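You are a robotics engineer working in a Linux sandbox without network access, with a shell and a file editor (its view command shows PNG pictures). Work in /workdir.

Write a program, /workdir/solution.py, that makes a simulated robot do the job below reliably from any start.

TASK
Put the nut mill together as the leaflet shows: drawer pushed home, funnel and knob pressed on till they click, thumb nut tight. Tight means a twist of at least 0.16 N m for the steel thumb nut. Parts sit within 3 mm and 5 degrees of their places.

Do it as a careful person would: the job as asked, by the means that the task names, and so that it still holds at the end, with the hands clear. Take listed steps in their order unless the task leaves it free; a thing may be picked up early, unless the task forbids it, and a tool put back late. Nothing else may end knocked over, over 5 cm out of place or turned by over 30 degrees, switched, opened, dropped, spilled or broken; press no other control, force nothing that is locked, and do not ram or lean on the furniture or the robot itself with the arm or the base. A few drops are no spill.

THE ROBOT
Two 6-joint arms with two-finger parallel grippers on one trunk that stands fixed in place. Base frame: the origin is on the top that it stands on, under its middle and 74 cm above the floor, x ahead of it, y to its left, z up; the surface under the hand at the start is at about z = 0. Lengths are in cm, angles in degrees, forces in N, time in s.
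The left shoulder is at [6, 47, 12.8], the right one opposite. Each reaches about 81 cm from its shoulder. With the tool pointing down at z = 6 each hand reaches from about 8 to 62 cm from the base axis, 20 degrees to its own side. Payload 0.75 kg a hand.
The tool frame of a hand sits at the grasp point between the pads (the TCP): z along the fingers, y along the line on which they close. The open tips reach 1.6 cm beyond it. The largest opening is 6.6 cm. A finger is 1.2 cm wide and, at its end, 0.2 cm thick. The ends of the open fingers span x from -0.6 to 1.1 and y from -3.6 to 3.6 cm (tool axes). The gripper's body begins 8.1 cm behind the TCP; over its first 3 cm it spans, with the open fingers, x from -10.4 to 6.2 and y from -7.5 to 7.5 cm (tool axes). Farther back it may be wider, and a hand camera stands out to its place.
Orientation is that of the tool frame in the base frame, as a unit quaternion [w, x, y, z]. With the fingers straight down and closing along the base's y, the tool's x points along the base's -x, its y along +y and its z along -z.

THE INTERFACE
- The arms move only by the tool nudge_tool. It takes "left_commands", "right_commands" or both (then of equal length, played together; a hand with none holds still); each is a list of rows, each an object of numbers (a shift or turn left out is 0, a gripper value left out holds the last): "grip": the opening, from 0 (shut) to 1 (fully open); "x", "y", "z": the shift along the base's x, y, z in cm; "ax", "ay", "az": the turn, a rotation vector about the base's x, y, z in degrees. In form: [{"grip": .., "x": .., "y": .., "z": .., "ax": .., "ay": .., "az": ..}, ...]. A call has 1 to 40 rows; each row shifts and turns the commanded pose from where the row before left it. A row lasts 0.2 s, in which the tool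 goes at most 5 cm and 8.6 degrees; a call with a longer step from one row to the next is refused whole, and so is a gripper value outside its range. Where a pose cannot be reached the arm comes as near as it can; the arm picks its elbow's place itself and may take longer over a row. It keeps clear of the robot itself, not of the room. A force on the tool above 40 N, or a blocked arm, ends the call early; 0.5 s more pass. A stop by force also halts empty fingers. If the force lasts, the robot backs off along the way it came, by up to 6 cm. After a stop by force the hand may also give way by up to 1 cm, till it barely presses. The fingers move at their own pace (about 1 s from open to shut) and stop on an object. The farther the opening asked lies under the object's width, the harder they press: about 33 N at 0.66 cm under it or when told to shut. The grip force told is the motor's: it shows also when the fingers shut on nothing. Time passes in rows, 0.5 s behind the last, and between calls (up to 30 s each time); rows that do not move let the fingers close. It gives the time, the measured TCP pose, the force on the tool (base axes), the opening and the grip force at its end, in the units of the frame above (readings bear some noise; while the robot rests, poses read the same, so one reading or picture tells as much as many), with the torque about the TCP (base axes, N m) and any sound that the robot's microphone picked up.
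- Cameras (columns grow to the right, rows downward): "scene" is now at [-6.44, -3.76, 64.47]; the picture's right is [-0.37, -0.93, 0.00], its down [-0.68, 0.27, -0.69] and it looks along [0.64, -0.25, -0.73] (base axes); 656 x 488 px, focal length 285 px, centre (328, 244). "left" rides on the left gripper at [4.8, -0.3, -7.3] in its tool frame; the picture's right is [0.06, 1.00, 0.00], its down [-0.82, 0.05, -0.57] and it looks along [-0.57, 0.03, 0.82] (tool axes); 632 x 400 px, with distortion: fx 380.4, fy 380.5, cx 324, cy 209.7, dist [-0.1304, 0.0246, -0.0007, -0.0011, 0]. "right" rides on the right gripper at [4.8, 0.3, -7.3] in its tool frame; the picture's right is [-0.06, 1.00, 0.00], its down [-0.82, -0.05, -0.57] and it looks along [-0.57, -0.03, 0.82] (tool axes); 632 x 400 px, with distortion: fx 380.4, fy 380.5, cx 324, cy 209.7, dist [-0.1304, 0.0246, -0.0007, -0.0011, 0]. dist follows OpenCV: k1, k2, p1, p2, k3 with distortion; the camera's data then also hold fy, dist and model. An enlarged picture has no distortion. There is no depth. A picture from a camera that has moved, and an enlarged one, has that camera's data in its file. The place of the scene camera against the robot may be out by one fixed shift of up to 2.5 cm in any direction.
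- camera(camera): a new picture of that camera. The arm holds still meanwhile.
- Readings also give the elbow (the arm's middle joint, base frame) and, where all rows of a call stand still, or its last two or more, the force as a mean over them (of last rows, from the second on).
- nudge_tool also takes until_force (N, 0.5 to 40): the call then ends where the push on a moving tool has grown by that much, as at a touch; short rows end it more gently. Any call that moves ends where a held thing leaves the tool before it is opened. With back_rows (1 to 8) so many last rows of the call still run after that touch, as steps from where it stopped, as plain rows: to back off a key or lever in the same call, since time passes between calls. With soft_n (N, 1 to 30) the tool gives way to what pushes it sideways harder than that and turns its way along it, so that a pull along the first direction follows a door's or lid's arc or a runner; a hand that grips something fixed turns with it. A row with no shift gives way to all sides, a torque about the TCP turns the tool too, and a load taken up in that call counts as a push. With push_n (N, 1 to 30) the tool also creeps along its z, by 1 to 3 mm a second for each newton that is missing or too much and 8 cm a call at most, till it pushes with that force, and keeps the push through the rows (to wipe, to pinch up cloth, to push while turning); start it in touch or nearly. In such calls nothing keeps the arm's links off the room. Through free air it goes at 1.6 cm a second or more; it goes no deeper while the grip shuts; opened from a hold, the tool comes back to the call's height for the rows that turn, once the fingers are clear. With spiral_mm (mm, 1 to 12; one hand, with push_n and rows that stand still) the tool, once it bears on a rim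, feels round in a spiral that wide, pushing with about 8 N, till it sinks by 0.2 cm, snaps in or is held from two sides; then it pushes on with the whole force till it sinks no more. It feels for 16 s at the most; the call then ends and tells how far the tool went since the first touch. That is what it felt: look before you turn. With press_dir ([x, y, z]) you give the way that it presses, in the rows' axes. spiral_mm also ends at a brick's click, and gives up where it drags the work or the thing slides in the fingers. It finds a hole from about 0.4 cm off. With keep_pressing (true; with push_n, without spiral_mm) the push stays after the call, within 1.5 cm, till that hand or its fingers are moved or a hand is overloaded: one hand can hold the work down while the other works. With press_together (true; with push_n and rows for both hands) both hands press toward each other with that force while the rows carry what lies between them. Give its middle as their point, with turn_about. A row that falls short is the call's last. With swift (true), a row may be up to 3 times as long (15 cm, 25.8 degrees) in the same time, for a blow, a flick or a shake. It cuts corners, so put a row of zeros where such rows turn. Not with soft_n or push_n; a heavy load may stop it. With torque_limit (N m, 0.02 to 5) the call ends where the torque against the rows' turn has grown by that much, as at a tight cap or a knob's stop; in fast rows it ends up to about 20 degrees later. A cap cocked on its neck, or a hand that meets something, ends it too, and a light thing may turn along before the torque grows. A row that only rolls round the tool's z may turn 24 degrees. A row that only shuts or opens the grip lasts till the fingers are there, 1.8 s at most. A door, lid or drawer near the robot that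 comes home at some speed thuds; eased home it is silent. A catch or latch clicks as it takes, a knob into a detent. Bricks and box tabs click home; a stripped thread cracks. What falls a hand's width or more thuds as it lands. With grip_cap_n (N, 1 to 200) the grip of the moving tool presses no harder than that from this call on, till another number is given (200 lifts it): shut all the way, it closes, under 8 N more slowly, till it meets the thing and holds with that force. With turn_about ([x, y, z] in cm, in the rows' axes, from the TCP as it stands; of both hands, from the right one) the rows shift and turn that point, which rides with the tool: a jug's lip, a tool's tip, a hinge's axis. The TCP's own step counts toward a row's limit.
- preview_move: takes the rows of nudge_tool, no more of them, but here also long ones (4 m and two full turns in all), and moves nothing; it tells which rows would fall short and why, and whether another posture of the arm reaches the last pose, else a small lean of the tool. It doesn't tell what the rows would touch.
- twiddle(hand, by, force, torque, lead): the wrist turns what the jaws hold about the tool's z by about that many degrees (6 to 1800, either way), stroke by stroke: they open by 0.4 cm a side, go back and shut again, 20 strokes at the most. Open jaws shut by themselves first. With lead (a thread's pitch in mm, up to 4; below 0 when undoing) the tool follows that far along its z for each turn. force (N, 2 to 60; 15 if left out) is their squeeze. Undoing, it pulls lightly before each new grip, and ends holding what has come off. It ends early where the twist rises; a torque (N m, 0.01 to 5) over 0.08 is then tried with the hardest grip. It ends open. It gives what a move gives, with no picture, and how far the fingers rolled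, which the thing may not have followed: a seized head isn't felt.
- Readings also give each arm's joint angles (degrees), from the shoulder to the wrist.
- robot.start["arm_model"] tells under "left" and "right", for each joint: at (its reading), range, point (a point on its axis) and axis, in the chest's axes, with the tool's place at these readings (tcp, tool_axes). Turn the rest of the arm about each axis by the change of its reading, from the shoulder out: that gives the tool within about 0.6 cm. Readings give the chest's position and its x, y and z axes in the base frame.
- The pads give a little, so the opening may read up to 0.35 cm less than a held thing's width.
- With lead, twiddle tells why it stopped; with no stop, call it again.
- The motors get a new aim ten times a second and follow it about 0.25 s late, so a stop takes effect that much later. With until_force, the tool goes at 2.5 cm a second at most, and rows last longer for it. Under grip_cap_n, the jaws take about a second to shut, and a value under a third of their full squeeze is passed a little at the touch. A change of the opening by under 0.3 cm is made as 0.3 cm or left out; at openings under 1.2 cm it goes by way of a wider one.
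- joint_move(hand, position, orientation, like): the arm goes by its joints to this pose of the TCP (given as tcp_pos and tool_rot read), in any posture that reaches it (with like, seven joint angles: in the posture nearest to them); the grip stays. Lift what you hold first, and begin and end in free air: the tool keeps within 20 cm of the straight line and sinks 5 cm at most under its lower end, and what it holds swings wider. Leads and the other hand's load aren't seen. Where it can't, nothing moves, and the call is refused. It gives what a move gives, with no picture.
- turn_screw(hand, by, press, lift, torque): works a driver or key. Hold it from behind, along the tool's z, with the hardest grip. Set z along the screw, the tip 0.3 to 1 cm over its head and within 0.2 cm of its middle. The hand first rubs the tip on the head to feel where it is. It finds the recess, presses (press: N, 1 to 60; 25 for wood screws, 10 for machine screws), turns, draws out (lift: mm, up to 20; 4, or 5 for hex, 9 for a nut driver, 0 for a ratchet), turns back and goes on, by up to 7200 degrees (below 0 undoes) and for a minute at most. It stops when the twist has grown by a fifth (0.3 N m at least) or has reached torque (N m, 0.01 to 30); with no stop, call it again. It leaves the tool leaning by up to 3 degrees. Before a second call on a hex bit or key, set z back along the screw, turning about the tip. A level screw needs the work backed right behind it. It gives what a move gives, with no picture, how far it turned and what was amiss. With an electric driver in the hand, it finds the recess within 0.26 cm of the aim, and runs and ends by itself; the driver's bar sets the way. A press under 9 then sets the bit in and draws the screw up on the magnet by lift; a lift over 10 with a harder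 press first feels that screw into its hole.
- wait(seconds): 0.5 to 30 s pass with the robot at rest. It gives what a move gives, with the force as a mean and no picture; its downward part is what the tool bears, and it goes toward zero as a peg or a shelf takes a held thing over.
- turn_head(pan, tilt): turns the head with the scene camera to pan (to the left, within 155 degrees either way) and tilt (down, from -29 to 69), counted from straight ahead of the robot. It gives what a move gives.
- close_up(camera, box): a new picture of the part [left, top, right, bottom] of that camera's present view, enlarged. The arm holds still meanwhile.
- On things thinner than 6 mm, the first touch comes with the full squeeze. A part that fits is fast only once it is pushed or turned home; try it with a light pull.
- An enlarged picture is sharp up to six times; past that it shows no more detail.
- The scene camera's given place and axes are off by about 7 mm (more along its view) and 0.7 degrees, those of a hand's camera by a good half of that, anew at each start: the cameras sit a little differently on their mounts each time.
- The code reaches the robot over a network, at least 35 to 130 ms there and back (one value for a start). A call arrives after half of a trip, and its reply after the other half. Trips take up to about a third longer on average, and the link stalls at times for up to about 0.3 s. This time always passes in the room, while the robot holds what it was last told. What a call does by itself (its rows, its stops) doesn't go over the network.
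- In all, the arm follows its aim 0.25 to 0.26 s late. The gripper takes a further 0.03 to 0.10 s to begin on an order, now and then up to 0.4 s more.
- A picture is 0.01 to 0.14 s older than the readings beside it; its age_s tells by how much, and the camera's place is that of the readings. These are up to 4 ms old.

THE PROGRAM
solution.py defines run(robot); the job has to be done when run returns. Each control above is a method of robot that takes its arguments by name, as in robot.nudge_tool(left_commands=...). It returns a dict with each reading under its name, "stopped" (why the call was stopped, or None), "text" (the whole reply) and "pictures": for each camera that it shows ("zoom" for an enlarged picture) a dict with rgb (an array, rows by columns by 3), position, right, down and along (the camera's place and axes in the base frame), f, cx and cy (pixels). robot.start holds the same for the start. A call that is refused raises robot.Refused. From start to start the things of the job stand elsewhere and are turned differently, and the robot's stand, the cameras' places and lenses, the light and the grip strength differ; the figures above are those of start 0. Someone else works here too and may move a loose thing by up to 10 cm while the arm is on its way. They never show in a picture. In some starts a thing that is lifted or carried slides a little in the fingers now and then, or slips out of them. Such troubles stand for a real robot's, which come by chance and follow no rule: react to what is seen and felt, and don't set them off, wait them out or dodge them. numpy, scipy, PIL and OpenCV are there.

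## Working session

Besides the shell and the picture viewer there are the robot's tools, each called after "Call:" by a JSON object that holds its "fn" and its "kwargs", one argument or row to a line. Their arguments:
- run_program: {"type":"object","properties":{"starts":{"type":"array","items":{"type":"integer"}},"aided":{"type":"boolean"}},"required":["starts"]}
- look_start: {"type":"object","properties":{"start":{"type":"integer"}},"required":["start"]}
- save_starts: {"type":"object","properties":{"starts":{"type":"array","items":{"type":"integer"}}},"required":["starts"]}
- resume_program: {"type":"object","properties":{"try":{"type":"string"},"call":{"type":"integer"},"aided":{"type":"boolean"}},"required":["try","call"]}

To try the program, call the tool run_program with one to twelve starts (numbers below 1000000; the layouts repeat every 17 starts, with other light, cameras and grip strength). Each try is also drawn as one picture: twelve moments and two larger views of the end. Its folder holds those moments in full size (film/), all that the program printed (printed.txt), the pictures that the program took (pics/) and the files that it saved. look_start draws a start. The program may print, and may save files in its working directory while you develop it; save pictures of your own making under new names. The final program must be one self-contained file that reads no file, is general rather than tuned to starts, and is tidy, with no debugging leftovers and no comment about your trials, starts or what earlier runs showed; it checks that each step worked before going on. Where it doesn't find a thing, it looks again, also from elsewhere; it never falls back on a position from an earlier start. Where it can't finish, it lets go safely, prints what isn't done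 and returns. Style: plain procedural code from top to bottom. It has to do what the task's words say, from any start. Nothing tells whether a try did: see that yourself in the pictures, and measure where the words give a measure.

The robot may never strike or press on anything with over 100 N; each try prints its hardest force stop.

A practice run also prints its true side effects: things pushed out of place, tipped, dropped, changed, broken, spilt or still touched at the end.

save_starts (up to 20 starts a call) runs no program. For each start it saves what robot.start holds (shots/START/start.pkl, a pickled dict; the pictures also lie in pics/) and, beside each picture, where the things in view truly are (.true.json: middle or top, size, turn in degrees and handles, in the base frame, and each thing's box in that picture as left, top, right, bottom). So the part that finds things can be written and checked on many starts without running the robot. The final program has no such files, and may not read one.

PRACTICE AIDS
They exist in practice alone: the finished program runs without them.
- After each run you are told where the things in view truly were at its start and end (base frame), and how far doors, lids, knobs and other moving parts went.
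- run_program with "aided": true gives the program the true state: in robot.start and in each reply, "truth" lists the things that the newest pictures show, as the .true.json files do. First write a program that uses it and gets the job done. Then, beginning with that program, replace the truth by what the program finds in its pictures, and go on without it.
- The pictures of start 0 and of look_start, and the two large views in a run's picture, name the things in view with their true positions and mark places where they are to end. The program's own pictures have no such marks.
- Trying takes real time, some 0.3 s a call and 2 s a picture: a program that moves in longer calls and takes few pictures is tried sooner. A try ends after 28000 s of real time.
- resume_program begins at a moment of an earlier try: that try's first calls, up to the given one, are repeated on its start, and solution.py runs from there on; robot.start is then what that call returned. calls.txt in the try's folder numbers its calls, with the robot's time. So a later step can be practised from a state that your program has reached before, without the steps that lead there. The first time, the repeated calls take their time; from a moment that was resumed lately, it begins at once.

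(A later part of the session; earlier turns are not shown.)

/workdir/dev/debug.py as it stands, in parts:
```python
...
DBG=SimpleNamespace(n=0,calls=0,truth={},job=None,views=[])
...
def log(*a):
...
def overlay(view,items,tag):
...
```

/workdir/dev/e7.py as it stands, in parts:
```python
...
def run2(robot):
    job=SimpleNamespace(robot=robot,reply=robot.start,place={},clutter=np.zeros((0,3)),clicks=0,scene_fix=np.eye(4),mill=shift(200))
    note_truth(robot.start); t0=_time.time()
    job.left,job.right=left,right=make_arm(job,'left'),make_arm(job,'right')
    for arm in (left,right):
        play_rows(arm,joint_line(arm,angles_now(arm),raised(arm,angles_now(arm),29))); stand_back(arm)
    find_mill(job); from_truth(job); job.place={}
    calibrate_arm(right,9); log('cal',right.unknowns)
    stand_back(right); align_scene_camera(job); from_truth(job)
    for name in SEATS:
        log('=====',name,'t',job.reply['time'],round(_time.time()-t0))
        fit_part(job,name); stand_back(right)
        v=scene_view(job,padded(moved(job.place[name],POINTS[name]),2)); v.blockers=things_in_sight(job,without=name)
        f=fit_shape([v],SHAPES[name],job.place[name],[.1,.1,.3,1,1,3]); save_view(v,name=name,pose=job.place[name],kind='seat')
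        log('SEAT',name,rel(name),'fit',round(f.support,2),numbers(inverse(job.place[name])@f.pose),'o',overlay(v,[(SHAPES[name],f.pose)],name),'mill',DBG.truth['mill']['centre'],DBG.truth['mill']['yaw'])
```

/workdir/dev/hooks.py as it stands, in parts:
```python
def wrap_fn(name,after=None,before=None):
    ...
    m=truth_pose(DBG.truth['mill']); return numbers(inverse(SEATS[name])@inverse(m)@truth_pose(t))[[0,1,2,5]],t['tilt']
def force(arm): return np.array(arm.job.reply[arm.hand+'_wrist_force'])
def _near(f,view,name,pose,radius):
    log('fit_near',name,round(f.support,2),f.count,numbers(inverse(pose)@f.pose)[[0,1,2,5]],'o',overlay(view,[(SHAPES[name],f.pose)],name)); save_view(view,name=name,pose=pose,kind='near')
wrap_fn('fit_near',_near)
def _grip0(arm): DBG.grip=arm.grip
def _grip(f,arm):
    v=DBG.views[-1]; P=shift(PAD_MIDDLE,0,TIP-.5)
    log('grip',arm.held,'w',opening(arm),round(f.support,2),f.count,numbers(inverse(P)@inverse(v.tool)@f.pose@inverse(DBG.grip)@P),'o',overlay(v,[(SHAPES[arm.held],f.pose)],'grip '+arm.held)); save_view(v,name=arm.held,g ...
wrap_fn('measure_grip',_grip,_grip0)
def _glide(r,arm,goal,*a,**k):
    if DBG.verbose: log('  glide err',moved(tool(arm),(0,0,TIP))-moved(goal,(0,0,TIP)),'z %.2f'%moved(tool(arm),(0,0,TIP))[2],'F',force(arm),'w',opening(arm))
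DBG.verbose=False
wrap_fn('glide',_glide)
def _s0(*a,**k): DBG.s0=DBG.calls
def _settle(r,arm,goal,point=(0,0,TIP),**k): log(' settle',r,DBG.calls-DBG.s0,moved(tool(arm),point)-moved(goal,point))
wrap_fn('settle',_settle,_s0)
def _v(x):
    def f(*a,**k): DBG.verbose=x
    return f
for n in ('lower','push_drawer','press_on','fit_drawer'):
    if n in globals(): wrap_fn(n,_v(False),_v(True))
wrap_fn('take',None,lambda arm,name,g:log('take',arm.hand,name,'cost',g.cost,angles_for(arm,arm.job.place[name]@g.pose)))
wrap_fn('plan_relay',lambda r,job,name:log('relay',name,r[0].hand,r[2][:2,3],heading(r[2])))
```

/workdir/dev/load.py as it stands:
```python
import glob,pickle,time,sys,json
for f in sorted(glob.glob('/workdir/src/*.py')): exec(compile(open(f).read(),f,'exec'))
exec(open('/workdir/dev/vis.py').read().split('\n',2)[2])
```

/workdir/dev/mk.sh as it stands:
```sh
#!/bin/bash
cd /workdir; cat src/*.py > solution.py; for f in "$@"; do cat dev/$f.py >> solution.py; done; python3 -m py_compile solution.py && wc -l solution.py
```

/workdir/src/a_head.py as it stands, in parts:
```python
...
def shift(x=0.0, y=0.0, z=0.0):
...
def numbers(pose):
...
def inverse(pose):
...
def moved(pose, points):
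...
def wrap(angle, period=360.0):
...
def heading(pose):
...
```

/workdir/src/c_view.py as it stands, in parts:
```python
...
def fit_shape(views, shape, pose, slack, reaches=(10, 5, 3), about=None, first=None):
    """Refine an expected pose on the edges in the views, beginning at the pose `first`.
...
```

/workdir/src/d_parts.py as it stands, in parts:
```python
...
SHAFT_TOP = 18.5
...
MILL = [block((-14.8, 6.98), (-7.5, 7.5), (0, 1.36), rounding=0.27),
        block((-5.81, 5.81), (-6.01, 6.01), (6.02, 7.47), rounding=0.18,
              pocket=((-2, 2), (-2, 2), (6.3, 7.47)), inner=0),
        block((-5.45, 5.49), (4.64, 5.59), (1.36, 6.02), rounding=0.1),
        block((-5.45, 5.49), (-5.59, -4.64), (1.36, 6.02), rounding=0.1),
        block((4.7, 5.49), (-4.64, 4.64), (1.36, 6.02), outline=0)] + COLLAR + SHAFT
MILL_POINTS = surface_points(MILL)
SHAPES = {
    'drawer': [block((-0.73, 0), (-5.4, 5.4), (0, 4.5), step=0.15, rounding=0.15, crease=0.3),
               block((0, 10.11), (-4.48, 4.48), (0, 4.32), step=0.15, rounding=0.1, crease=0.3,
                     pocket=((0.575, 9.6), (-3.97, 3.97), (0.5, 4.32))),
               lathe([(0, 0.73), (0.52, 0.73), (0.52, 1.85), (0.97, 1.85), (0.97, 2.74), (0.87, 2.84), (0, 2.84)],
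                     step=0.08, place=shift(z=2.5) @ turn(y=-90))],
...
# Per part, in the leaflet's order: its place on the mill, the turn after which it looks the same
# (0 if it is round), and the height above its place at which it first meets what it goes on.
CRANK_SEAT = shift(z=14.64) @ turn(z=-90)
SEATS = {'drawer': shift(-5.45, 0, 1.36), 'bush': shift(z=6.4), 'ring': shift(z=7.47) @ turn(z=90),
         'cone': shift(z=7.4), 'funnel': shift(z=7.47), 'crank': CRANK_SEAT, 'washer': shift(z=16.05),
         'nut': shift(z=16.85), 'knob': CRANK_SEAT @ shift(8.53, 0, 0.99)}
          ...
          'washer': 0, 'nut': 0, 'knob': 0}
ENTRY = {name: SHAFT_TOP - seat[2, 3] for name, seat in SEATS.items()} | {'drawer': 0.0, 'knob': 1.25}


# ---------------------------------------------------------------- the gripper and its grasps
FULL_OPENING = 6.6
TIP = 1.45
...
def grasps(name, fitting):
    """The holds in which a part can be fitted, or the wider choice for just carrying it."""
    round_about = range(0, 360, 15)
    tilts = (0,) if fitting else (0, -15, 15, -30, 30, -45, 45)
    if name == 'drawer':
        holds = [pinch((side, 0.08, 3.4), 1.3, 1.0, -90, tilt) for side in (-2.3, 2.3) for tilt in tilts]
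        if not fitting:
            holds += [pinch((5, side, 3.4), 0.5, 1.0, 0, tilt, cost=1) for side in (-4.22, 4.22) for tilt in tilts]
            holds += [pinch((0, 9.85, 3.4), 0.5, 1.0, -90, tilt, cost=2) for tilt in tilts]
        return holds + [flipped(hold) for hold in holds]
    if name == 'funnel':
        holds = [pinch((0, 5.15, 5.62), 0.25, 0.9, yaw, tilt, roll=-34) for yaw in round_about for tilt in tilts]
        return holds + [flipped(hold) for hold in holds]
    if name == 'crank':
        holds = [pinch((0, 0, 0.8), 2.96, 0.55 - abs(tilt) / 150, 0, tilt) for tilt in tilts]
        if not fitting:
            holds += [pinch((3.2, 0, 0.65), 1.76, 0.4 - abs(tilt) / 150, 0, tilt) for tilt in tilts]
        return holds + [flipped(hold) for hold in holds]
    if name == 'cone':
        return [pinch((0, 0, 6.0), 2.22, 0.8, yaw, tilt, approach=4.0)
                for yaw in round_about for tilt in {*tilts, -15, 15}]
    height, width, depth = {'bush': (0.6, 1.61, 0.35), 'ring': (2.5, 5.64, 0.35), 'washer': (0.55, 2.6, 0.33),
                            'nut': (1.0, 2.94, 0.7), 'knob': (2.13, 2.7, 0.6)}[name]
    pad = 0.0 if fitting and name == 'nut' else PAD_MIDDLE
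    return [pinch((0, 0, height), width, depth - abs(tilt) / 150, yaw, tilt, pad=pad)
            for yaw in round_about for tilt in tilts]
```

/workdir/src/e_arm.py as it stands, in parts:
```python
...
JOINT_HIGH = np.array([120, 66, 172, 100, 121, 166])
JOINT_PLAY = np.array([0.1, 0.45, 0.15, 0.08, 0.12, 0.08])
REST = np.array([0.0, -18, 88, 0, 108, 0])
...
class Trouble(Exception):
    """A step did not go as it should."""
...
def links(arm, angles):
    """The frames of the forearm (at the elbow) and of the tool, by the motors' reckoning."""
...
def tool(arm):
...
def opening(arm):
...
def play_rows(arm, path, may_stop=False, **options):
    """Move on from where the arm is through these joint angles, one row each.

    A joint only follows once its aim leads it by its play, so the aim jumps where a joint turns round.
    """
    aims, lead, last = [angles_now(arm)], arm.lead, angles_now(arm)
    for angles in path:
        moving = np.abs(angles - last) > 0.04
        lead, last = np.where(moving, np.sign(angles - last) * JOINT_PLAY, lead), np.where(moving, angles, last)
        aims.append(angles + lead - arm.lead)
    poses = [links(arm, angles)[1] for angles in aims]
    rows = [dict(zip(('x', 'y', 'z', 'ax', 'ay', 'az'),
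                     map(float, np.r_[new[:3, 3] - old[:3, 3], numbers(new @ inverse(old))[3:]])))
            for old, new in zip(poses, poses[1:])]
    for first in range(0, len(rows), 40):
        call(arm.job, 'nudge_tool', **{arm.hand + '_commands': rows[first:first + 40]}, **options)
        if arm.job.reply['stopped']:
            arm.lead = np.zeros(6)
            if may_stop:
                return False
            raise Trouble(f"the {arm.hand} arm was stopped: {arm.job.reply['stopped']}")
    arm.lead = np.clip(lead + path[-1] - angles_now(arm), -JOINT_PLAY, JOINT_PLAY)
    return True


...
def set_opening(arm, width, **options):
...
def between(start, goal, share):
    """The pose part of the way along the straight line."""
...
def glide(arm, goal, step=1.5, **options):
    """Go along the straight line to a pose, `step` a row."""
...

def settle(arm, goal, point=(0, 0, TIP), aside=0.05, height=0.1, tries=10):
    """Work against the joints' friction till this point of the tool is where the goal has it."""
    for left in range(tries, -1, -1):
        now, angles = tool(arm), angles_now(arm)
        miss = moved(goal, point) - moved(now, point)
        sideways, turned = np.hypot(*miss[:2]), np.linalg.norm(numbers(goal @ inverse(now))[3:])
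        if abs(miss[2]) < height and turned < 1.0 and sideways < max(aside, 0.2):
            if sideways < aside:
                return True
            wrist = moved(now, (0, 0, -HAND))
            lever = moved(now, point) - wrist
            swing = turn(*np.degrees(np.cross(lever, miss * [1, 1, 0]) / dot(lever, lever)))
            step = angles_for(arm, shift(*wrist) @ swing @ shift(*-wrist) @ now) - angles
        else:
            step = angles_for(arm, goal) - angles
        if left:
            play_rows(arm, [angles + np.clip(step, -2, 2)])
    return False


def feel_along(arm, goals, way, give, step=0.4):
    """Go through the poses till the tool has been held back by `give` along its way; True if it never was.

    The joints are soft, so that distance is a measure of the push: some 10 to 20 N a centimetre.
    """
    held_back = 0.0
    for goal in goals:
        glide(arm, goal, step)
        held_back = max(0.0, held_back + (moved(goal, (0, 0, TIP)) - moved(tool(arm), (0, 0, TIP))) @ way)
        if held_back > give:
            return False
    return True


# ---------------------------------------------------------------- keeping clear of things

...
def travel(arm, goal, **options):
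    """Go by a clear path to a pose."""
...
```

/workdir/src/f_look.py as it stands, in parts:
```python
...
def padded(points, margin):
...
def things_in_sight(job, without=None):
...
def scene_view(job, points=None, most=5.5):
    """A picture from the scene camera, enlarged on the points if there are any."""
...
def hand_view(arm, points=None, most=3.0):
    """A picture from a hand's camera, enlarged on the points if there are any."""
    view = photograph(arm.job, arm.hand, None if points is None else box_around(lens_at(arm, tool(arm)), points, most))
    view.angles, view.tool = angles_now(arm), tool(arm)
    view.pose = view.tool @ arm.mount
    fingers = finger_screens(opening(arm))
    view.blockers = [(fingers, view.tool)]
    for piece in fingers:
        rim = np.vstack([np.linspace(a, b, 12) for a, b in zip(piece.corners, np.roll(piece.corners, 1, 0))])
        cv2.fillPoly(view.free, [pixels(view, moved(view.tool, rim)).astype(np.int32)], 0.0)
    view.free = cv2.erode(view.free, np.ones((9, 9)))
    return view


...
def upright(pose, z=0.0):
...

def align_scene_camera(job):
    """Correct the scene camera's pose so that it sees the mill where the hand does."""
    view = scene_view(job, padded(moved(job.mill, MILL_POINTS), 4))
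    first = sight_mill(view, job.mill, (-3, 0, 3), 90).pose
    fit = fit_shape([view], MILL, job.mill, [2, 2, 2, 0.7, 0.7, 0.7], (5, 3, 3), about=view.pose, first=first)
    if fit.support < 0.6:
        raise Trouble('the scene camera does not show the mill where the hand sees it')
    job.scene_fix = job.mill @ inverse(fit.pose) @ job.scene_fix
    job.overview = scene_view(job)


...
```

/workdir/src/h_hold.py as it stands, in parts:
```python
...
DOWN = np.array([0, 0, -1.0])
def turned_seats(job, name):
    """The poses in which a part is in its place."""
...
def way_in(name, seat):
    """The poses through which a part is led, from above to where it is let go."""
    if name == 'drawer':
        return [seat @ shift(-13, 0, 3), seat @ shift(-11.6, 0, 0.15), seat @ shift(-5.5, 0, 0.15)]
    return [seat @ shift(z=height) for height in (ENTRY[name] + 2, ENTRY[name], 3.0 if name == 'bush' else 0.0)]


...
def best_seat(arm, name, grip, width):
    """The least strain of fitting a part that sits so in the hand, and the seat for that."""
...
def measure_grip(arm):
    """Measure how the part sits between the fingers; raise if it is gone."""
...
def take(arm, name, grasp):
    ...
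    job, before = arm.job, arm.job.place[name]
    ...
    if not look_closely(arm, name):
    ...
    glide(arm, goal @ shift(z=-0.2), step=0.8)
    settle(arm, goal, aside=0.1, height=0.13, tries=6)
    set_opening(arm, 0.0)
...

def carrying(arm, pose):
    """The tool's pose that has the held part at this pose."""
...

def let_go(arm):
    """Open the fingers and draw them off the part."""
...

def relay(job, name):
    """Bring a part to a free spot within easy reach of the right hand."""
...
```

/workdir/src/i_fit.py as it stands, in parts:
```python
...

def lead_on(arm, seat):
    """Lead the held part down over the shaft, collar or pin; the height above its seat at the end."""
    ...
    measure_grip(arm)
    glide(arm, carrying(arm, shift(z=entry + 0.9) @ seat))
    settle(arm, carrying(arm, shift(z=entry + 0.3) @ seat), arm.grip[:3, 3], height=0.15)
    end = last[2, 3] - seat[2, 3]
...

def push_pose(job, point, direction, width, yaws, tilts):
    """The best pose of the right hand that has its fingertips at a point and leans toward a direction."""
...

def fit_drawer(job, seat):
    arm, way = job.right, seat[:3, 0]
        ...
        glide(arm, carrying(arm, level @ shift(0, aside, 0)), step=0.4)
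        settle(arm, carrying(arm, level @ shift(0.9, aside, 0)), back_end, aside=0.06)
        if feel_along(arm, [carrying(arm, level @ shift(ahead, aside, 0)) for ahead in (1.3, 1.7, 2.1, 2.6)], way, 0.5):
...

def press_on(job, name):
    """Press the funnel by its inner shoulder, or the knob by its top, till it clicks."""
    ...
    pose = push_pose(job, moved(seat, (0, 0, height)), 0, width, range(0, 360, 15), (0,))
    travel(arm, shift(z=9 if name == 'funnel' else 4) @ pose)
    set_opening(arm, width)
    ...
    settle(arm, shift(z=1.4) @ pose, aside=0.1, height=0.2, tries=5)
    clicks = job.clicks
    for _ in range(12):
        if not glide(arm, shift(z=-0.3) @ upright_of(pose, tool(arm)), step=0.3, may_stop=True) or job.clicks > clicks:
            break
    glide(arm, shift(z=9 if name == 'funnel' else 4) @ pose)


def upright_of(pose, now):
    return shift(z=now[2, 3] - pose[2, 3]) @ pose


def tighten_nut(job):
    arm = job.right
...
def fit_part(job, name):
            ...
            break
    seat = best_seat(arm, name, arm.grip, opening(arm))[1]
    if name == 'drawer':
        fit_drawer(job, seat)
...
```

View /workdir/pics/a.png

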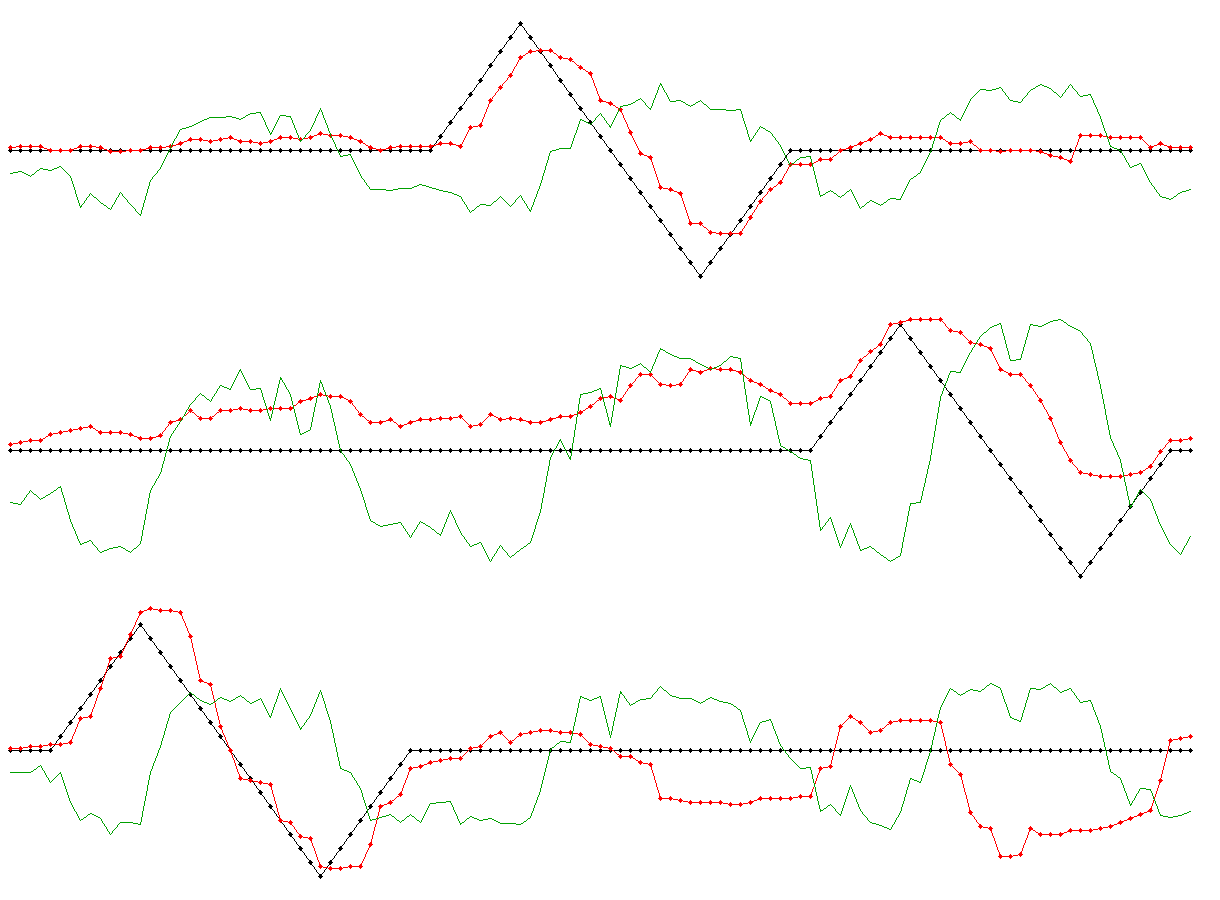

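```bash
cd /workdir && python3 - <<'EOF'
import re
p='src/e_arm.py'; s=open(p).read()
s=s.replace("JOINT_PLAY = np.array([0.1, 0.45, 0.15, 0.08, 0.12, 0.08])","JOINT_PLAY = np.array([0.14, 0.4, 0.18, 0.1, 0.12, 0.1])")
s=s.replace("aside=0.05, height=0.1, tries=10)","aside=0.05, height=0.2, tries=16)")
open(p,'w').write(s)
p='src/h_hold.py'; s=open(p).read()
s=s.replace("settle(arm, goal, aside=0.1, height=0.13, tries=6)","settle(arm, goal, aside=0.1, height=0.15)")
s=s.replace("seat @ shift(-11.6, 0, 0.15), seat @ shift(-5.5, 0, 0.15)","seat @ shift(-11.6, 0, 0.1), seat @ shift(-5.5, 0, 0.1)")
open(p,'w').write(s)
p='src/i_fit.py'; s=open(p).read()
s=s.replace("settle(arm, carrying(arm, shift(z=entry + 0.3) @ seat), arm.grip[:3, 3], height=0.15)","settle(arm, carrying(arm, shift(z=entry + 0.4) @ seat), arm.grip[:3, 3])")
s=s.replace("glide(arm, carrying(arm, shift(z=entry + 0.9) @ seat))","glide(arm, carrying(arm, shift(z=entry + 1.0) @ seat))")
s=s.replace("back_end, aside=0.06)","back_end, aside=0.07, height=0.15)")
open(p,'w').write(s)
EOF
dev/mk.sh debug hooks e7
```

```text
1406 solution.py
```

Call:
{"fn": "run_program", "kwargs": {
  "starts": [0],
  "aided": true
}}

```text
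start 0: the program ran to its end; ended at 301 s after 199 calls; force stops 0; side effects: none; picture: runs/016_start0/film.png
truly, at the start (base frame, cm): red mill body middle [33.6, -17.5, 9.2], turned -94.0 degrees; wooden mill drawer middle [28.9, 3.1, 2.3], turned -100.0 degrees; toothed ring middle [47.5, 10.5, 1.5], turned -2.0 degrees; brass bush middle [32.3, 13.6, 0.5], turned -131.0 degrees; grinding cone middle [37.2, 14.9, 4.3], turned -84.0 degrees; iron crank middle [25.3, -36.6, 1.1], turned -56.0 degrees; black washer middle [43.5, -4.6, 0.4], turned -29.0 degrees; cream feed funnel middle [40.2, -34.2, 3.2], turned 100.0 degrees; wooden crank knob middle [39.2, -48.7, 1.6], turned 163.0 degrees; steel thumb nut middle [19.1, -26.2, 0.8], turned -89.0 degrees; green hopper lid middle [29.5, 23.0, 1.6], turned 90.0 degrees; leaflet middle [61.5, -15.9, 13.3], turned -89.0 degrees; hopper middle [44.5, 33.0, 3.9], turned 90.0 degrees; green portion slide middle [29.5, 35.3, 1.6], turned 0.0 degrees; steel spout middle [38.7, 42.7, 2.0], turned 90.0 degrees; long sleeve middle [46.0, 46.5, 5.6], turned 90.0 degrees
truly, at the end (base frame, cm): red mill body middle [33.6, -17.5, 9.2], turned -94.0 degrees; wooden mill drawer middle [35.5, -17.8, 3.7], turned -94.0 degrees; toothed ring middle [37.5, -17.8, 9.0], turned 86.0 degrees; brass bush middle [37.5, -17.8, 7.2], turned 94.0 degrees; grinding cone middle [37.2, 14.9, 4.3], turned -84.0 degrees; iron crank middle [25.3, -36.6, 1.1], turned -56.0 degrees; black washer middle [43.5, -4.6, 0.4], turned -29.0 degrees; cream feed funnel middle [40.2, -34.2, 3.2], turned 100.0 degrees; wooden crank knob middle [39.2, -48.7, 1.6], turned 163.0 degrees; steel thumb nut middle [19.1,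 -26.2, 0.8], turned -89.0 degrees; leaflet middle [61.5, -15.9, 13.3], turned -89.0 degrees; long sleeve middle [46.0, 46.5, 5.6], turned 90.0 degrees; steel spout middle [38.7, 42.7, 2.0], turned 90.0 degrees; green portion slide middle [29.5, 35.3, 1.6], turned 0.0 degrees; filler base middle [27.5, 55.5, 8.7], turned -90.0 degrees; hopper middle [44.5, 33.0, 3.9], turned 90.0 degrees
 ~~~~~~~~~~^^^^^^^
  File "solution.py", line 801, in stand_back
    play_rows(arm, plan_path(arm, REST))
                   ~~~~~~~~~^^^^^^^^^^^
  File "solution.py", line 790, in plan_path
    raise Trouble(f'the {arm.hand} arm has no clear way')
<run_path>.Trouble: the right arm has no clear way
```

```bash
cd /workdir && cat runs/016_start0/log.txt | cut -c1-200 | sed 's/  */ /g'
```

```text
[28] cal [ 0.009 0.008 -0.393 -0.083 -0.062 0.002 -0.304 -0.077 -0.464 -0.289 -0.124 0.012 0.017 0.001 -0.314 -2.493 -1.481 1.506 -0.839 -0.877 -0.124]
[31] ===== drawer t 68.5 44
[31] take right drawer cost 0.0 [ 67.148 38.696 67.728 2.586 75.317 -13.74 ]
[33] fit_near drawer 0.85 681 [-0.02 0.223 -0.071 -0.409] o 1
[37] settle True 2 [-0.031 0.035 -0.267]
[46] settle True 8 [-0.045 0.031 -0.146]
[49] grip drawer w 1.21 0.78 421 [-0.043 -0.134 -0.036 -0.633 -0.079 -0.162] o 2
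[51] grip drawer w 1.21 0.8 422 [ 0.031 -0.019 0.1 0.426 2.872 0.134] o 3
[52] glide err [-0.086 0.029 0.099] z 4.21 F [0.3 0.6 2.6] w 1.21
[53] glide err [0.001 0.023 0.035] z 3.85 F [-0.2 -0.1 2.1] w 1.21
[57] settle True 4 [ 0.069 -0.002 -0.084]
[58] glide err [ 0.032 0.081 -0.021] z 3.79 F [-4.6 -6.8 -1.6] w 1.21
[59] glide err [-0.002 -0.048 0.031] z 3.85 F [-4.9 -6.2 -1.6] w 1.21
[60] glide err [ 0.214 -0.043 -0.019] z 3.80 F [-4.9 -5.6 -2. ] w 1.21
[61] glide err [ 0.132 0. -0.019] z 3.80 F [-4.4 -7.5 -1.3] w 1.21
[62] glide err [ 0.06 0.009 -0.037] z 3.78 F [-3.9 -4.3 -0.1] w 1.21
[63] glide err [-0.102 0.035 -0.125] z 3.69 F [-5.7 -6.4 -2. ] w 1.21
[64] glide err [ 0.121 0.061 -0.06 ] z 3.76 F [-5.5 -6.4 -2. ] w 1.21
[65] glide err [ 0.109 -0.031 -0.048] z 3.77 F [-6.2 -6.4 -1.3] w 1.21
[67] glide err [ 0.173 0.076 -0.354] z 7.94 F [-0.5 -0.5 -6.3] w 2.42
[70] glide err [ 0.114 -0.216 -0.104] z 3.30 F [0.7 1.5 3.8] w 3.01
[72] settle True 2 [ 0.069 0.097 -0.083]
[73] glide err [-0.078 0.183 0.004] z 3.40 F [-0.7 0.5 -1.3] w 3.01
[74] glide err [-0.066 0.19 -0.102] z 3.30 F [-2.8 -7.5 0.4] w 3.01
[75] glide err [0.074 0.067 0.063] z 3.46 F [-3. -5. 1.5] w 3.01
[76] glide err [ 0.04 0.082 -0.063] z 3.34 F [-3.7 -7.1 1.6] w 3.01
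[77] glide err [ 0.006 0.123 -0.048] z 3.35 F [-3.5 -6. 2.3] w 3.01
[78] glide err [-0.066 0.058 -0.092] z 3.31 F [-3.6 -6.7 2. ] w 3.01
[79] glide err [-0.267 0.236 -0.079] z 3.32 F [-6.8 -6.4 1. ] w 3.01
[80] glide err [-0.558 0.5 -0.152] z 3.25 F [-10.6 -7.3 0.1] w 3.01
[81] glide err [ 1.047 -0.198 0.25 ] z 3.50 F [ 3.8 7.4 -4.8] w 3.01
[82] glide err [ 0.094 -0.349 -0.357] z 7.22 F [ 0.1 -0.5 -5.2] w 3.01
[84] SEAT drawer (array([-0.134, -0.167, 0.04 , 0. ]), 0) fit 0.89 [-0.087 -0.114 -0.005 0.165 0.721 -0.188] o 4 mill [33.6, -17.5, 9.2] -94.0
[84] ===== bush t 140.5 93
[84] relay bush left [14.992 -9.002] 150.0
[95] relay bush left [14.992 -9.002] 150.0
[96] take left bush cost 0.0 [-52.981 23.542 99.126 2.611 56.174 -41.696]
[98] fit_near bush 0.87 372 [ 0.078 -0.11 0.014 0. ] o 5
[101] settle True 1 [-0.035 0.008 -0.062]
[103] settle True 1 [-0.055 0.062 -0.05 ]
[106] grip bush w 1.43 0.87 353 [ 0.009 0.006 0.003 -0.057 0.336 -0.001] o 6
[108] grip bush w 1.43 0.82 350 [-0.004 0.001 0.008 -0.094 -0.011 -0. ] o 7
[110] glide err [-0.054 0.016 -0.078] z 0.70 F [0.4 2. 3. ] w 1.41
[111] glide err [-0.115 0.018 -0.018] z 0.35 F [ 0.2 -3.7 2.3] w 1.41
[112] glide err [-0.097 -0.082 0.143] z 0.22 F [ 0.5 -9. 12.2] w 1.41
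[115] take right bush cost 0.0 [ 76.731 17.801 108.266 2.591 55.66 0.415]
[118] fit_near bush 0.9 380 [-0.068 -0.312 -0.042 0. ] o 8
[121] settle True 1 [ 0.006 -0.013 -0.119]
[124] settle True 2 [ 0.044 0.065 -0.105]
[127] grip bush w 1.43 0.86 357 [-0.038 0.006 -0.012 0.149 0.249 0. ] o 9
[129] grip bush w 1.43 0.85 356 [ 0.004 -0.001 -0.008 0.071 -0.113 -0. ] o 10
[134] settle True 4 [0.003 0.004 0.087]
[135] glide err [0.108 0.103 0.215] z 18.73 F [10.2 8.4 3.4] w 1.43
[136] glide err [0.082 0.065 0.387] z 18.50 F [ 0. 0. -0.2] w 1.43
[137] nudge_tool TEXT None ['heard: thud']
[140] SEAT bush (array([ 0.011, -0.027, 0.3 , 98. ]), 0) fit 0.98 [ 0.012 -0.061 0.244 0.165 -0.065 0. ] o 11 mill [33.6, -17.5, 9.2] -94.0
[140] ===== ring t 221.1 151
[140] relay ring left [15. -9.] 0.0
[140] take left ring cost 0.0 [-42.716 46.85 53.348 2.559 78.611 4.661]
[143] fit_near ring 0.8 688 [-0.131 0.139 -0.122 0.084] o 12
[148] settle True 3 [-0.039 0.077 -0.061]
[153] settle True 4 [ 0.009 0.018 -0.132]
[156] grip ring w 5.52 0.79 670 [-0.037 0.01 -0.036 0.241 -0.266 0.2 ] o 13
[158] grip ring w 5.5 0.81 660 [-0.004 0.001 0.033 -0.027 0.073 -2.645] o 14
[160] glide err [-0.008 0.02 0.023] z 2.63 F [ 1.2 -2.6 2. ] w 5.5
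[161] glide err [-0.054 0.02 -0.124] z 2.08 F [ 0.1 -2.6 1.7] w 5.5
[162] glide err [ 0.07 -0.04 0.158] z 2.06 F [-1.4 0.2 4.9] w 5.5
[165] take right ring cost 0.0 [ 76.803 15.778 107.075 2.588 58.874 -44.853]
[168] fit_near ring 0.77 700 [ 0.215 0.253 -0.101 0.176] o 15
[170] settle True 0 [-0.064 0.084 0.162]
[171] settle True 0 [ 0.009 -0.06 0.048]
[174] grip ring w 5.54 0.8 660 [-0.058 0.008 -0.055 0.418 -0.093 0.423] o 16
[176] grip ring w 5.46 0.8 639 [ 0.002 0.023 0.072 -0.133 0.332 4.659] o 17
[178] settle True 1 [ 0.03 -0.031 0.155]
[179] glide err [-0.149 0.024 -0.005] z 20.51 F [11.7 10.6 1.6] w 5.46
[180] glide err [-0.144 0.015 -0.001] z 20.11 F [ 5. 4.2 -0.3] w 5.46
[181] glide err [-0.118 -0.015 -0.099] z 19.52 F [5.8 5.1 2. ] w 5.46
[182] glide err [-0.059 -0.048 -0.104] z 18.81 F [4.8 5.1 1.5] w 5.46
[183] glide err [-0.138 -0.098 -0.086] z 18.13 F [4.7 3.9 1.3] w 5.46
[184] glide err [-0.02 -0.041 0.157] z 17.67 F [1.8 1.1 2.3] w 5.46
[185] glide err [ 0.103 -0.048 -0.079] z 16.74 F [0.3 1.4 1.6] w 5.46
[186] glide err [ 0.039 -0.034 -0.018] z 16.10 F [5.5 3.9 1.3] w 5.46
[187] glide err [ 0.015 -0.062 -0.105] z 15.31 F [2.2 0.4 1.5] w 5.46
[188] glide err [-0.07 0.03 -0.402] z 14.31 F [ 0. -0.3 0.9] w 5.46
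[189] glide err [-0.119 -0.028 -0.052] z 13.96 F [1.3 1.2 2. ] w 5.46
[190] glide err [-0.061 -0.007 -0.195] z 13.12 F [1.5 1.8 3.1] w 5.46
[191] glide err [ 0.056 -0.096 -0.08 ] z 12.54 F [2.3 2.1 1.7] w 5.46
[192] glide err [-0.003 -0.096 -0.161] z 11.75 F [1.5 1.2 2.8] w 5.46
[193] glide err [ 0.01 -0.013 -0.161] z 11.05 F [1.1 0.7 2.2] w 5.46
[194] glide err [ 0.01 -0.008 -0.192] z 10.32 F [1.9 1. 1.3] w 5.46
[195] glide err [ 0.014 0.022 -0.181] z 9.63 F [2.7 2. 5.2] w 5.46
[196] glide err [0.014 0.022 0.039] z 9.62 F [2.3 2.6 6.5] w 5.46
[197] glide err [0.017 0.024 0.191] z 9.63 F [2.9 1.7 9.3] w 5.46
[199] Traceback (most recent call last):
 File "solution.py", line 1348, in run
 try: run2(robot)
 ~~~~^^^^^^^
 File "solution.py", line 1403, in run2
 fit_part(job,name); stand_back(right)
 ~~~~~~~~~~^^^^^^^
 File "solution.py", line 801, in stand_back
 play_rows(arm, plan_path(arm, REST))
 ~~~~~~~~~^^^^^^^^^^^
 File "solution.py", line 790, in plan_path
 raise Trouble(f'the {arm.hand} arm has no clear way')
<run_path>.Trouble: the right arm has no clear way
```

```bash
cd /workdir && python3 dev/calls.py 016 128 137 | cut -c1-200 | sed 's/  */ /g'; python3 dev/calls.py 016 175 190 | cut -c1-200 | sed 's/  */ /g'; python3 dev/ov.py 016 3 0.65 2 3 4 10 11 17
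```

```text
128 18 dc [-34.94 3.79 -32.45 0.35 28.08 -0.71] dq [-35.02 2.79 -33.16 0.49 28.79 -0.72] c-q [ 0.15 0.19 -0.43 -0.55 -0.32 0.16] [-9.1, -7.0, -5.6]
130 1 dc [-0.37 -0.82 3.74 -0.16 -2.69 -0.26] dq [-0.25 -0.03 2.82 0.04 -2.31 -0.27] c-q [ 0.03 -0.6 0.48 -0.76 -0.7 0.17] [6.5, 6.0, 3.8]
131 1 dc [-0.13 -0.7 1.99 -0.21 -1.52 0. ] dq [-0.11 -0.37 2.35 -0.26 -2. 0.14] c-q [ 0.01 -0.93 0.13 -0.7 -0.22 0.03] [11.1, 9.6, 3.2]
132 1 dc [-0.01 -0.32 -0.3 0.2 0.49 -0.17] dq [-0.09 -0.05 0.04 0.05 0.48 -0.07] c-q [ 0.09 -1.2 -0.21 -0.55 -0.21 -0.07] [0.7, 1.5, -4.6]
133 1 dc [ 0.28 -0.27 -0.33 0. -0. -0.09] dq [ 0.05 -0.2 -0.19 0.03 0.14 -0.19] c-q [ 0.31 -1.27 -0.35 -0.58 -0.35 0.04] [1.4, 1.7, -3.1]
134 1 dc [ 0. -0. 0.01 0.02 -0.34 0. ] dq [-0.04 -0.11 -0.24 0.1 -0.05 -0.03] c-q [ 0.35 -1.16 -0.1 -0.65 -0.65 0.07] [-1.0, -1.4, -5.9]
135 2 dc [ 0.06 0. 1.24 -0.23 -1.06 0.21] dq [ 0.05 -0.16 0.94 -0.09 -1.37 -0. ] c-q [ 0.36 -1. 0.19 -0.79 -0.34 0.28] [10.2, 8.4, 3.4]
136 2 dc [ 0.01 0.67 0.93 -0.03 -0.7 0.13] dq [ 0. -0.17 0.69 -0.04 -0.62 -0.02] c-q [ 0.37 -0.16 0.43 -0.78 -0.42 0.43] [0.0, 0.0, -0.2]
137 1 dc [0. 0. 0. 0. 0. 0.] dq [ 0.06 0.06 -0.09 -0.07 0.17 0.06] c-q [ 0.31 -0.22 0.52 -0.72 -0.59 0.37] [-0.7, -1.5, -1.0]
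175 25 dc [ -36.42 7.66 -37.72 3.49 32.63 -121.57] dq [ -35.62 7.7 -39.97 1.81 34.16 -120.14] c-q [-0.31 -1.38 1.55 0.55 -2.28 -0.54] [-10.6, -9.0, -9.9]
177 2 dc [ 0.47 -4.22 8.53 -1.93 -7.56 -5.08] dq [ 0.14 -2.82 7.91 -1.71 -7.3 -5.24] c-q [ 0.02 -2.78 2.17 0.33 -2.54 -0.37] [11.7, 9.6, 3.1]
178 1 dc [ 0.43 -1.59 1.92 -0.43 -1.54 0.29] dq [ 0.43 -1.66 1.87 -0.53 -1.36 0.12] c-q [ 0.02 -2.71 2.22 0.43 -2.71 -0.19] [11.6, 8.9, 2.4]
179 2 dc [-0. -0.09 1.34 0.19 -1.21 0.18] dq [ 0.21 -0.31 1.71 -0. -1.4 -0.1 ] c-q [-0.19 -2.49 1.85 0.62 -2.52 0.08] [11.7, 10.6, 1.6]
180 2 dc [-0.26 0.71 0.86 0.11 -0.81 0.28] dq [-0.16 0.03 0.71 0.31 -0.64 0.44] c-q [-0.29 -1.81 2. 0.42 -2.69 -0.08] [5.0, 4.2, -0.3]
181 2 dc [-0.05 0.14 1.01 -0.19 -0.97 -0.21] dq [-0.03 -0.13 1.33 -0.05 -1.3 0.03] c-q [-0.31 -1.53 1.68 0.28 -2.35 -0.31] [5.8, 5.1, 2.0]
182 2 dc [-0.02 0.24 1.16 -0.13 -1.21 -0.19] dq [ 0.04 0.02 1.32 -0.25 -1.35 0.09] c-q [-0.38 -1.31 1.52 0.41 -2.22 -0.58] [4.8, 5.1, 1.5]
183 2 dc [-0.07 0.23 1.17 0.21 -1.2 -0.28] dq [-0. -0.1 1.44 0.05 -1.24 -0.16] c-q [-0.44 -0.98 1.25 0.57 -2.18 -0.7 ] [4.7, 3.9, 1.3]
184 2 dc [-0.06 0.36 1.01 0.08 -1.28 -0.11] dq [-0.07 -0.02 0.91 0.06 -1.29 -0.12] c-q [-0.43 -0.6 1.35 0.6 -2.17 -0.69] [1.8, 1.1, 2.3]
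185 3 dc [ 0.02 0.47 1.21 0.02 -1.29 0.02] dq [-0.16 0.63 0.89 0.09 -1.04 -0.21] c-q [-0.26 -0.75 1.67 0.53 -2.42 -0.46] [0.3, 1.4, 1.6]
186 2 dc [ 0.27 -0.69 1.28 -0.2 -1.32 0.24] dq [ 0.09 -0.06 1.32 -0.04 -1.36 0.04] c-q [-0.08 -1.37 1.64 0.37 -2.38 -0.26] [5.5, 3.9, 1.3]
187 2 dc [ 0.09 0.92 1.15 -0.03 -1.29 0.2 ] dq [ 0.07 0.04 1.46 -0.14 -1.55 0.13] c-q [-0.06 -0.48 1.33 0.48 -2.11 -0.19] [2.2, 0.4, 1.5]
188 2 dc [ 0.02 0.27 1.09 0.2 -1.2 0.07] dq [ 0.09 0.47 1.24 0.16 -1.4 0.01] c-q [-0.13 -0.68 1.18 0.53 -1.91 -0.12] [0.0, -0.3, 0.9]
189 1 dc [-0.28 -0.02 0.96 -0.04 -1.06 0.07] dq [-0.02 -0.05 0.75 0. -0.7 0.1 ] c-q [-0.39 -0.65 1.39 0.48 -2.27 -0.15] [1.3, 1.2, 2.0]
190 2 dc [-0.05 0.45 1.01 -0.16 -1.37 -0.02] dq [-0.06 0.46 0.96 0.06 -1.31 -0.01] c-q [-0.39 -0.65 1.44 0.27 -2.33 -0.16] [1.5, 1.8, 3.1]
```

View /workdir/pics/a.png

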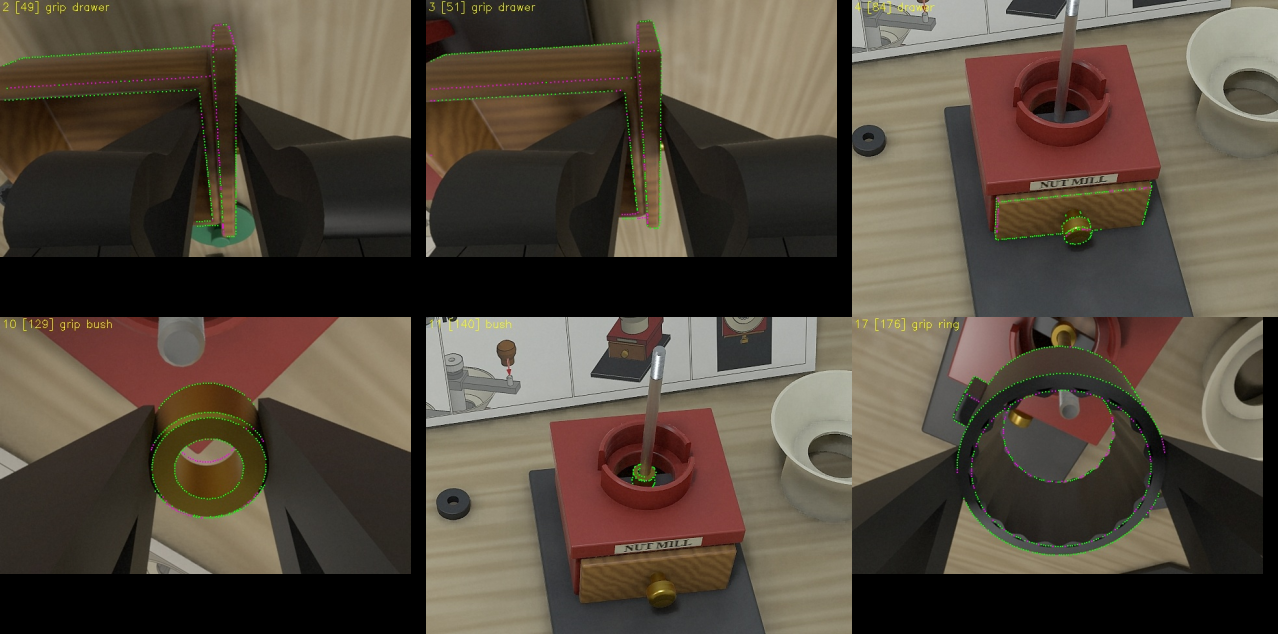

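```bash
cd /workdir && python3 - <<'EOF'
p='src/e_arm.py'; s=open(p).read()
i=s.index('def feel_along'); j=s.index('# ---------------------------------------------------------------- keeping clear')
s=s[:i]+'''def force(arm):
    return np.array(arm.job.reply[arm.hand + '_wrist_force'])


def advance(arm, goal, way, step, loose=0.0, give=0.85):
    """Step along `way` to a pose, within `loose` of the line; False where something holds the tool back.

    The joints are soft, so how far the tool falls behind is a measure of its push: some 15 N a centimetre.
    """
    behind = 0.0
    for _ in range(80):
        now = tool(arm)
        left = (goal - now)[:3, 3] @ way
        if left < 0.08:
            return True
        on_line, stride = shift(*-left * way) @ goal, min(step, left + 0.05)
        astray = np.linalg.norm(numbers(inverse(now) @ on_line) * [1, 1, 1, 0.1, 0.1, 0.1])
        glide(arm, shift(*stride * way) @ between(now, on_line, max(0.0, 1 - loose / (astray + 1e-6))), 0.5)
        behind = max(0.0, behind + stride - (tool(arm) - now)[:3, 3] @ way)
        if behind - 0.05 * force(arm) @ way > give:
            break
    return False


'''+s[j:]
s=s.replace("""    poses = [links(arm, angles)[1] for angles in aims]
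""","""    poses = [links(arm, angles)[1] for angles in aims + aims[-1:]]
""")
open(p,'w').write(s)

p='src/d_parts.py'; s=open(p).read()
s=s.replace("'bush': shift(z=6.4)","'bush': shift(z=6.7)")
s=s.replace("""(0 if it is round), and the height above its place at which it first meets what it goes on.""","""(0 if it is round), and the heights above its place at which it clears the shaft or pin and at
# which it enters its close fit.""")
s=s.replace("""'knob': 1.25}
""","""'knob': 1.25}
GATE = ENTRY | {'ring': 1.96, 'funnel': 1.96, 'crank': 1.42}
""")
open(p,'w').write(s)

p='src/f_look.py'; s=open(p).read()
s=s.replace('''def align_scene_camera(job):''','''def follow_mill(job, view, height):
    """Measure the mill anew, as seen at this height of its shaft; False if it is not where it was."""
    view.blockers += things_in_sight(job)[1:]
    about = job.mill @ shift(z=height)
    fit = max((fit_shape([view], MILL, job.mill, [0.5, 0.5, 0.05, 0.1, 0.1, 1.5], reaches, about=about)
               for reaches in ((5, 3, 3), (20, 12, 8, 5, 3, 3))), key=lambda each: each.support)
    if fit.support > 0.55:
        move_mill(job, upright(fit.pose @ shift(z=height)))
    return fit


def move_mill(job, pose):
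    for name in job.fitted:
        job.place[name] = pose @ inverse(job.mill) @ job.place[name]
    job.mill = pose


def align_scene_camera(job):''')
s=s.replace("""    view.free = cv2.erode(view.free, np.ones((9, 9)))
""","""    view.free = cv2.erode(view.free, np.ones((9, 9)))
""")
open(p,'w').write(s)

p='src/h_hold.py'; s=open(p).read()
s=s.replace("3.0 if name == 'bush' else 0.0","1.5 if name == 'bush' else 0.0")
i=s.index('def let_go'); j=s.index('def relay(')
s=s[:i]+'''def let_go(arm, distance):
    """Open the fingers and draw them off the part."""
    name, pose = arm.held, tool(arm) @ arm.grip
    set_opening(arm, min(opening(arm) + 1.2, FULL_OPENING))
    arm.job.place[name], arm.held = pose, None
    back_off(arm, distance)


def back_off(arm, distance):
    glide(arm, tool(arm) @ shift(z=-distance), step=1.0)


def put_down(arm, spot):
    name = arm.held
    travel(arm, carrying(arm, shift(z=4) @ spot))
    measure_grip(arm)
    glide(arm, carrying(arm, shift(z=1.0) @ spot))
    advance(arm, carrying(arm, spot), DOWN, 0.3)
    let_go(arm, arm.grasp.approach + 2)
    arm.job.place[name] = upright(arm.job.place[name])


'''+s[j:]
open(p,'w').write(s)

p='src/i_fit.py'; s=open(p).read()
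i=s.index('def lead_on'); j=s.index('def push_pose')
s=s[:i]+'''SEARCH = [(0, 0), (0, 0)] + [(radius * np.cos(angle), radius * np.sin(angle))
                             for radius, count in ((0.1, 5), (0.2, 8)) for angle in np.arange(count) * 2 * np.pi / count]


def aim_at_seat(arm):
    """Bring the held part over its way in, look at both it and the mill, and choose the seat."""
    job, name = arm.job, arm.held
    seat = best_seat(arm, name, arm.grip, opening(arm))[1]
    travel(arm, carrying(arm, way_in(name, seat)[0]))
    measure_grip(arm)
    view = hand_view(arm)
    view.blockers.append((SHAPES[name], view.tool @ arm.grip))
    follow_mill(job, view, seat[2, 3] + GATE[name])
    return min(turned_seats(job, name), key=lambda other: abs(wrap(heading(other) - heading(seat))))


def lead_on(arm):
    """Lead the held part down over the shaft, collar or pin, feeling about where it meets a rim."""
    name = arm.held
    seat = aim_at_seat(arm)
    gate = GATE[name]
    glide(arm, carrying(arm, shift(z=ENTRY[name] + 1.3) @ seat))
    advance(arm, carrying(arm, shift(z=gate + 1.2) @ seat), DOWN, 1.0)
    for x, y in SEARCH:
        line = shift(x, y) @ seat
        advance(arm, carrying(arm, shift(z=gate + 0.35) @ line), DOWN, 0.2)
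        settle(arm, carrying(arm, shift(z=gate + 0.3) @ line), arm.grip[:3, 3], aside=0.07)
        if advance(arm, carrying(arm, shift(z=gate - 0.55) @ line), DOWN, 0.2, loose=0.04):
            break
        glide(arm, carrying(arm, shift(z=gate + 1.0) @ seat), 0.5)
    else:
        raise Trouble(f'the {name} does not go on')
    advance(arm, carrying(arm, way_in(name, seat)[-1]), DOWN, 0.7, loose=0.12)
    return seat


'''+s[j:]
i=s.index('def fit_drawer'); j=s.index('def press_on')
s=s[:i]+'''def fit_drawer(arm):
    seat = aim_at_seat(arm)
    way, (_, level, inside) = seat[:3, 0], way_in('drawer', seat)
    back_end = moved(arm.grip, (10, 0, 1))
    glide(arm, carrying(arm, level @ shift(-0.6, 0, 0.3)))
    for aside in (0, 0.15, -0.15, 0.3, -0.3):
        glide(arm, carrying(arm, level @ shift(0, aside, 0)), step=0.4)
        settle(arm, carrying(arm, level @ shift(0.9, aside, 0)), back_end, aside=0.07, height=0.15)
        if advance(arm, carrying(arm, level @ shift(2.6, aside, 0)), way, 0.4, give=0.8):
            break
    else:
        raise Trouble('the drawer does not go into the mill')
    advance(arm, carrying(arm, inside), way, 0.6, loose=0.05)
    let_go(arm, 4.5)


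def push_drawer(arm):
    job, seat = arm.job, arm.job.mill @ SEATS['drawer']
    out, way = -moved(inverse(seat), job.place['drawer'][:3, 3])[0], seat[:3, 0]
    home = push_pose(job, moved(seat, (-1.1, 0, 2.2)), heading(seat), 3.0, (0, 180), (35,))
    travel(arm, shift(z=4) @ shift(*-(out + 1.5) * way) @ home)
    set_opening(arm, 3.0)
    glide(arm, shift(*-(out + 1.5) * way) @ home)
    settle(arm, shift(*-(out + 0.8) * way) @ home, aside=0.15)
    advance(arm, shift(*-0.8 * way) @ home, way, 0.6, loose=0.1)
    advance(arm, shift(*0.4 * way) @ home, way, 0.2, loose=0.15)
    job.place['drawer'] = seat
    glide(arm, shift(*-2.5 * way) @ tool(arm))
    back_off(arm, 5)


'''+s[j:]
i=s.index('    clicks = job.clicks'); j=s.index('def tighten_nut')
s=s[:i]+'''    clicks = job.clicks
    advance(arm, shift(z=-1) @ pose, DOWN, 0.3, loose=0.1)
    for _ in range(10):
        if job.clicks > clicks or not glide(arm, shift(z=-0.3) @ tool(arm), may_stop=True):
            break
    glide(arm, shift(z=11 if name == 'funnel' else 4) @ pose)


'''+s[j:]
s=s.replace("travel(arm, shift(z=9 if name == 'funnel' else 4) @ pose)","travel(arm, shift(z=11 if name == 'funnel' else 4) @ pose)")
i=s.index("    seat = best_seat(arm, name, arm.grip, opening(arm))[1]\n    if name == 'drawer'")
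s=s[:i]+'''    if name == 'drawer':
        fit_drawer(arm)
        push_drawer(arm)
    else:
        seat = lead_on(arm)
        if name == 'nut':
            tighten_nut(job)
        else:
            let_go(arm, max(4.0, SHAFT_TOP + 2 - moved(tool(arm), (0, 0, TIP))[2]))
            job.place[name] = seat
        if name in ('funnel', 'knob'):
            press_on(job, name)
    job.fitted.append(name)
'''
open(p,'w').write(s)

p='dev/hooks.py'; s=open(p).read()
s=s.replace("def force(arm): return np.array(arm.job.reply[arm.hand+'_wrist_force'])\n","")
s=s.replace("""def _glide(r,arm,goal,*a,**k):
    if DBG.verbose: log('  glide err',moved(tool(arm),(0,0,TIP))-moved(goal,(0,0,TIP)),'z %.2f'%moved(tool(arm),(0,0,TIP))[2],'F',force(arm),'w',opening(arm))
""","""def f2(v): return ' '.join('%.2f'%x for x in v)
def _glide(r,arm,goal,*a,**k):
    if DBG.verbose: log('  g',f2(moved(tool(arm),(0,0,TIP))-moved(goal,(0,0,TIP))),'z %.2f'%moved(tool(arm),(0,0,TIP))[2],'F',' '.join('%.0f'%x for x in force(arm)),'w',opening(arm))
def _adv(r,arm,goal,way,step,**k): log(' advance',r,DBG.calls-DBG.a0,f2((tool(arm)-goal)[:3,3]),'F',f2(force(arm)),'part z %.2f'%(tool(arm)@arm.grip)[2,3] if arm.held else '')
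def _adv0(*a,**k): DBG.a0=DBG.calls
wrap_fn('advance',_adv,_adv0)
def _fm0(job,view,h): DBG.m0=job.mill
def _fm(f,job,view,h): log('mill',view.camera,round(f.support,2),f.count,f2(numbers(inverse(DBG.m0)@job.mill)[[0,1,5]]),'o',overlay(view,[(MILL,f.pose)],'mill'))
wrap_fn('follow_mill',_fm,_fm0)
""")
s=s.replace("('lower','push_drawer','press_on','fit_drawer')","('lead_on','press_on')")
open(p,'w').write(s)
p='dev/e7.py'; s=open(p).read()
s=s.replace("place={},clutter","place={},fitted=[],clutter")
s=s.replace("        v=scene_view(job,padded(moved(job.place[name]","        follow_mill(job,scene_view(job,padded(moved(job.mill,MILL_POINTS),1)),7)\n        v=scene_view(job,padded(moved(job.place[name]")
open(p,'w').write(s)
EOF
dev/mk.sh debug hooks e7
```

```text
1454 solution.py
```

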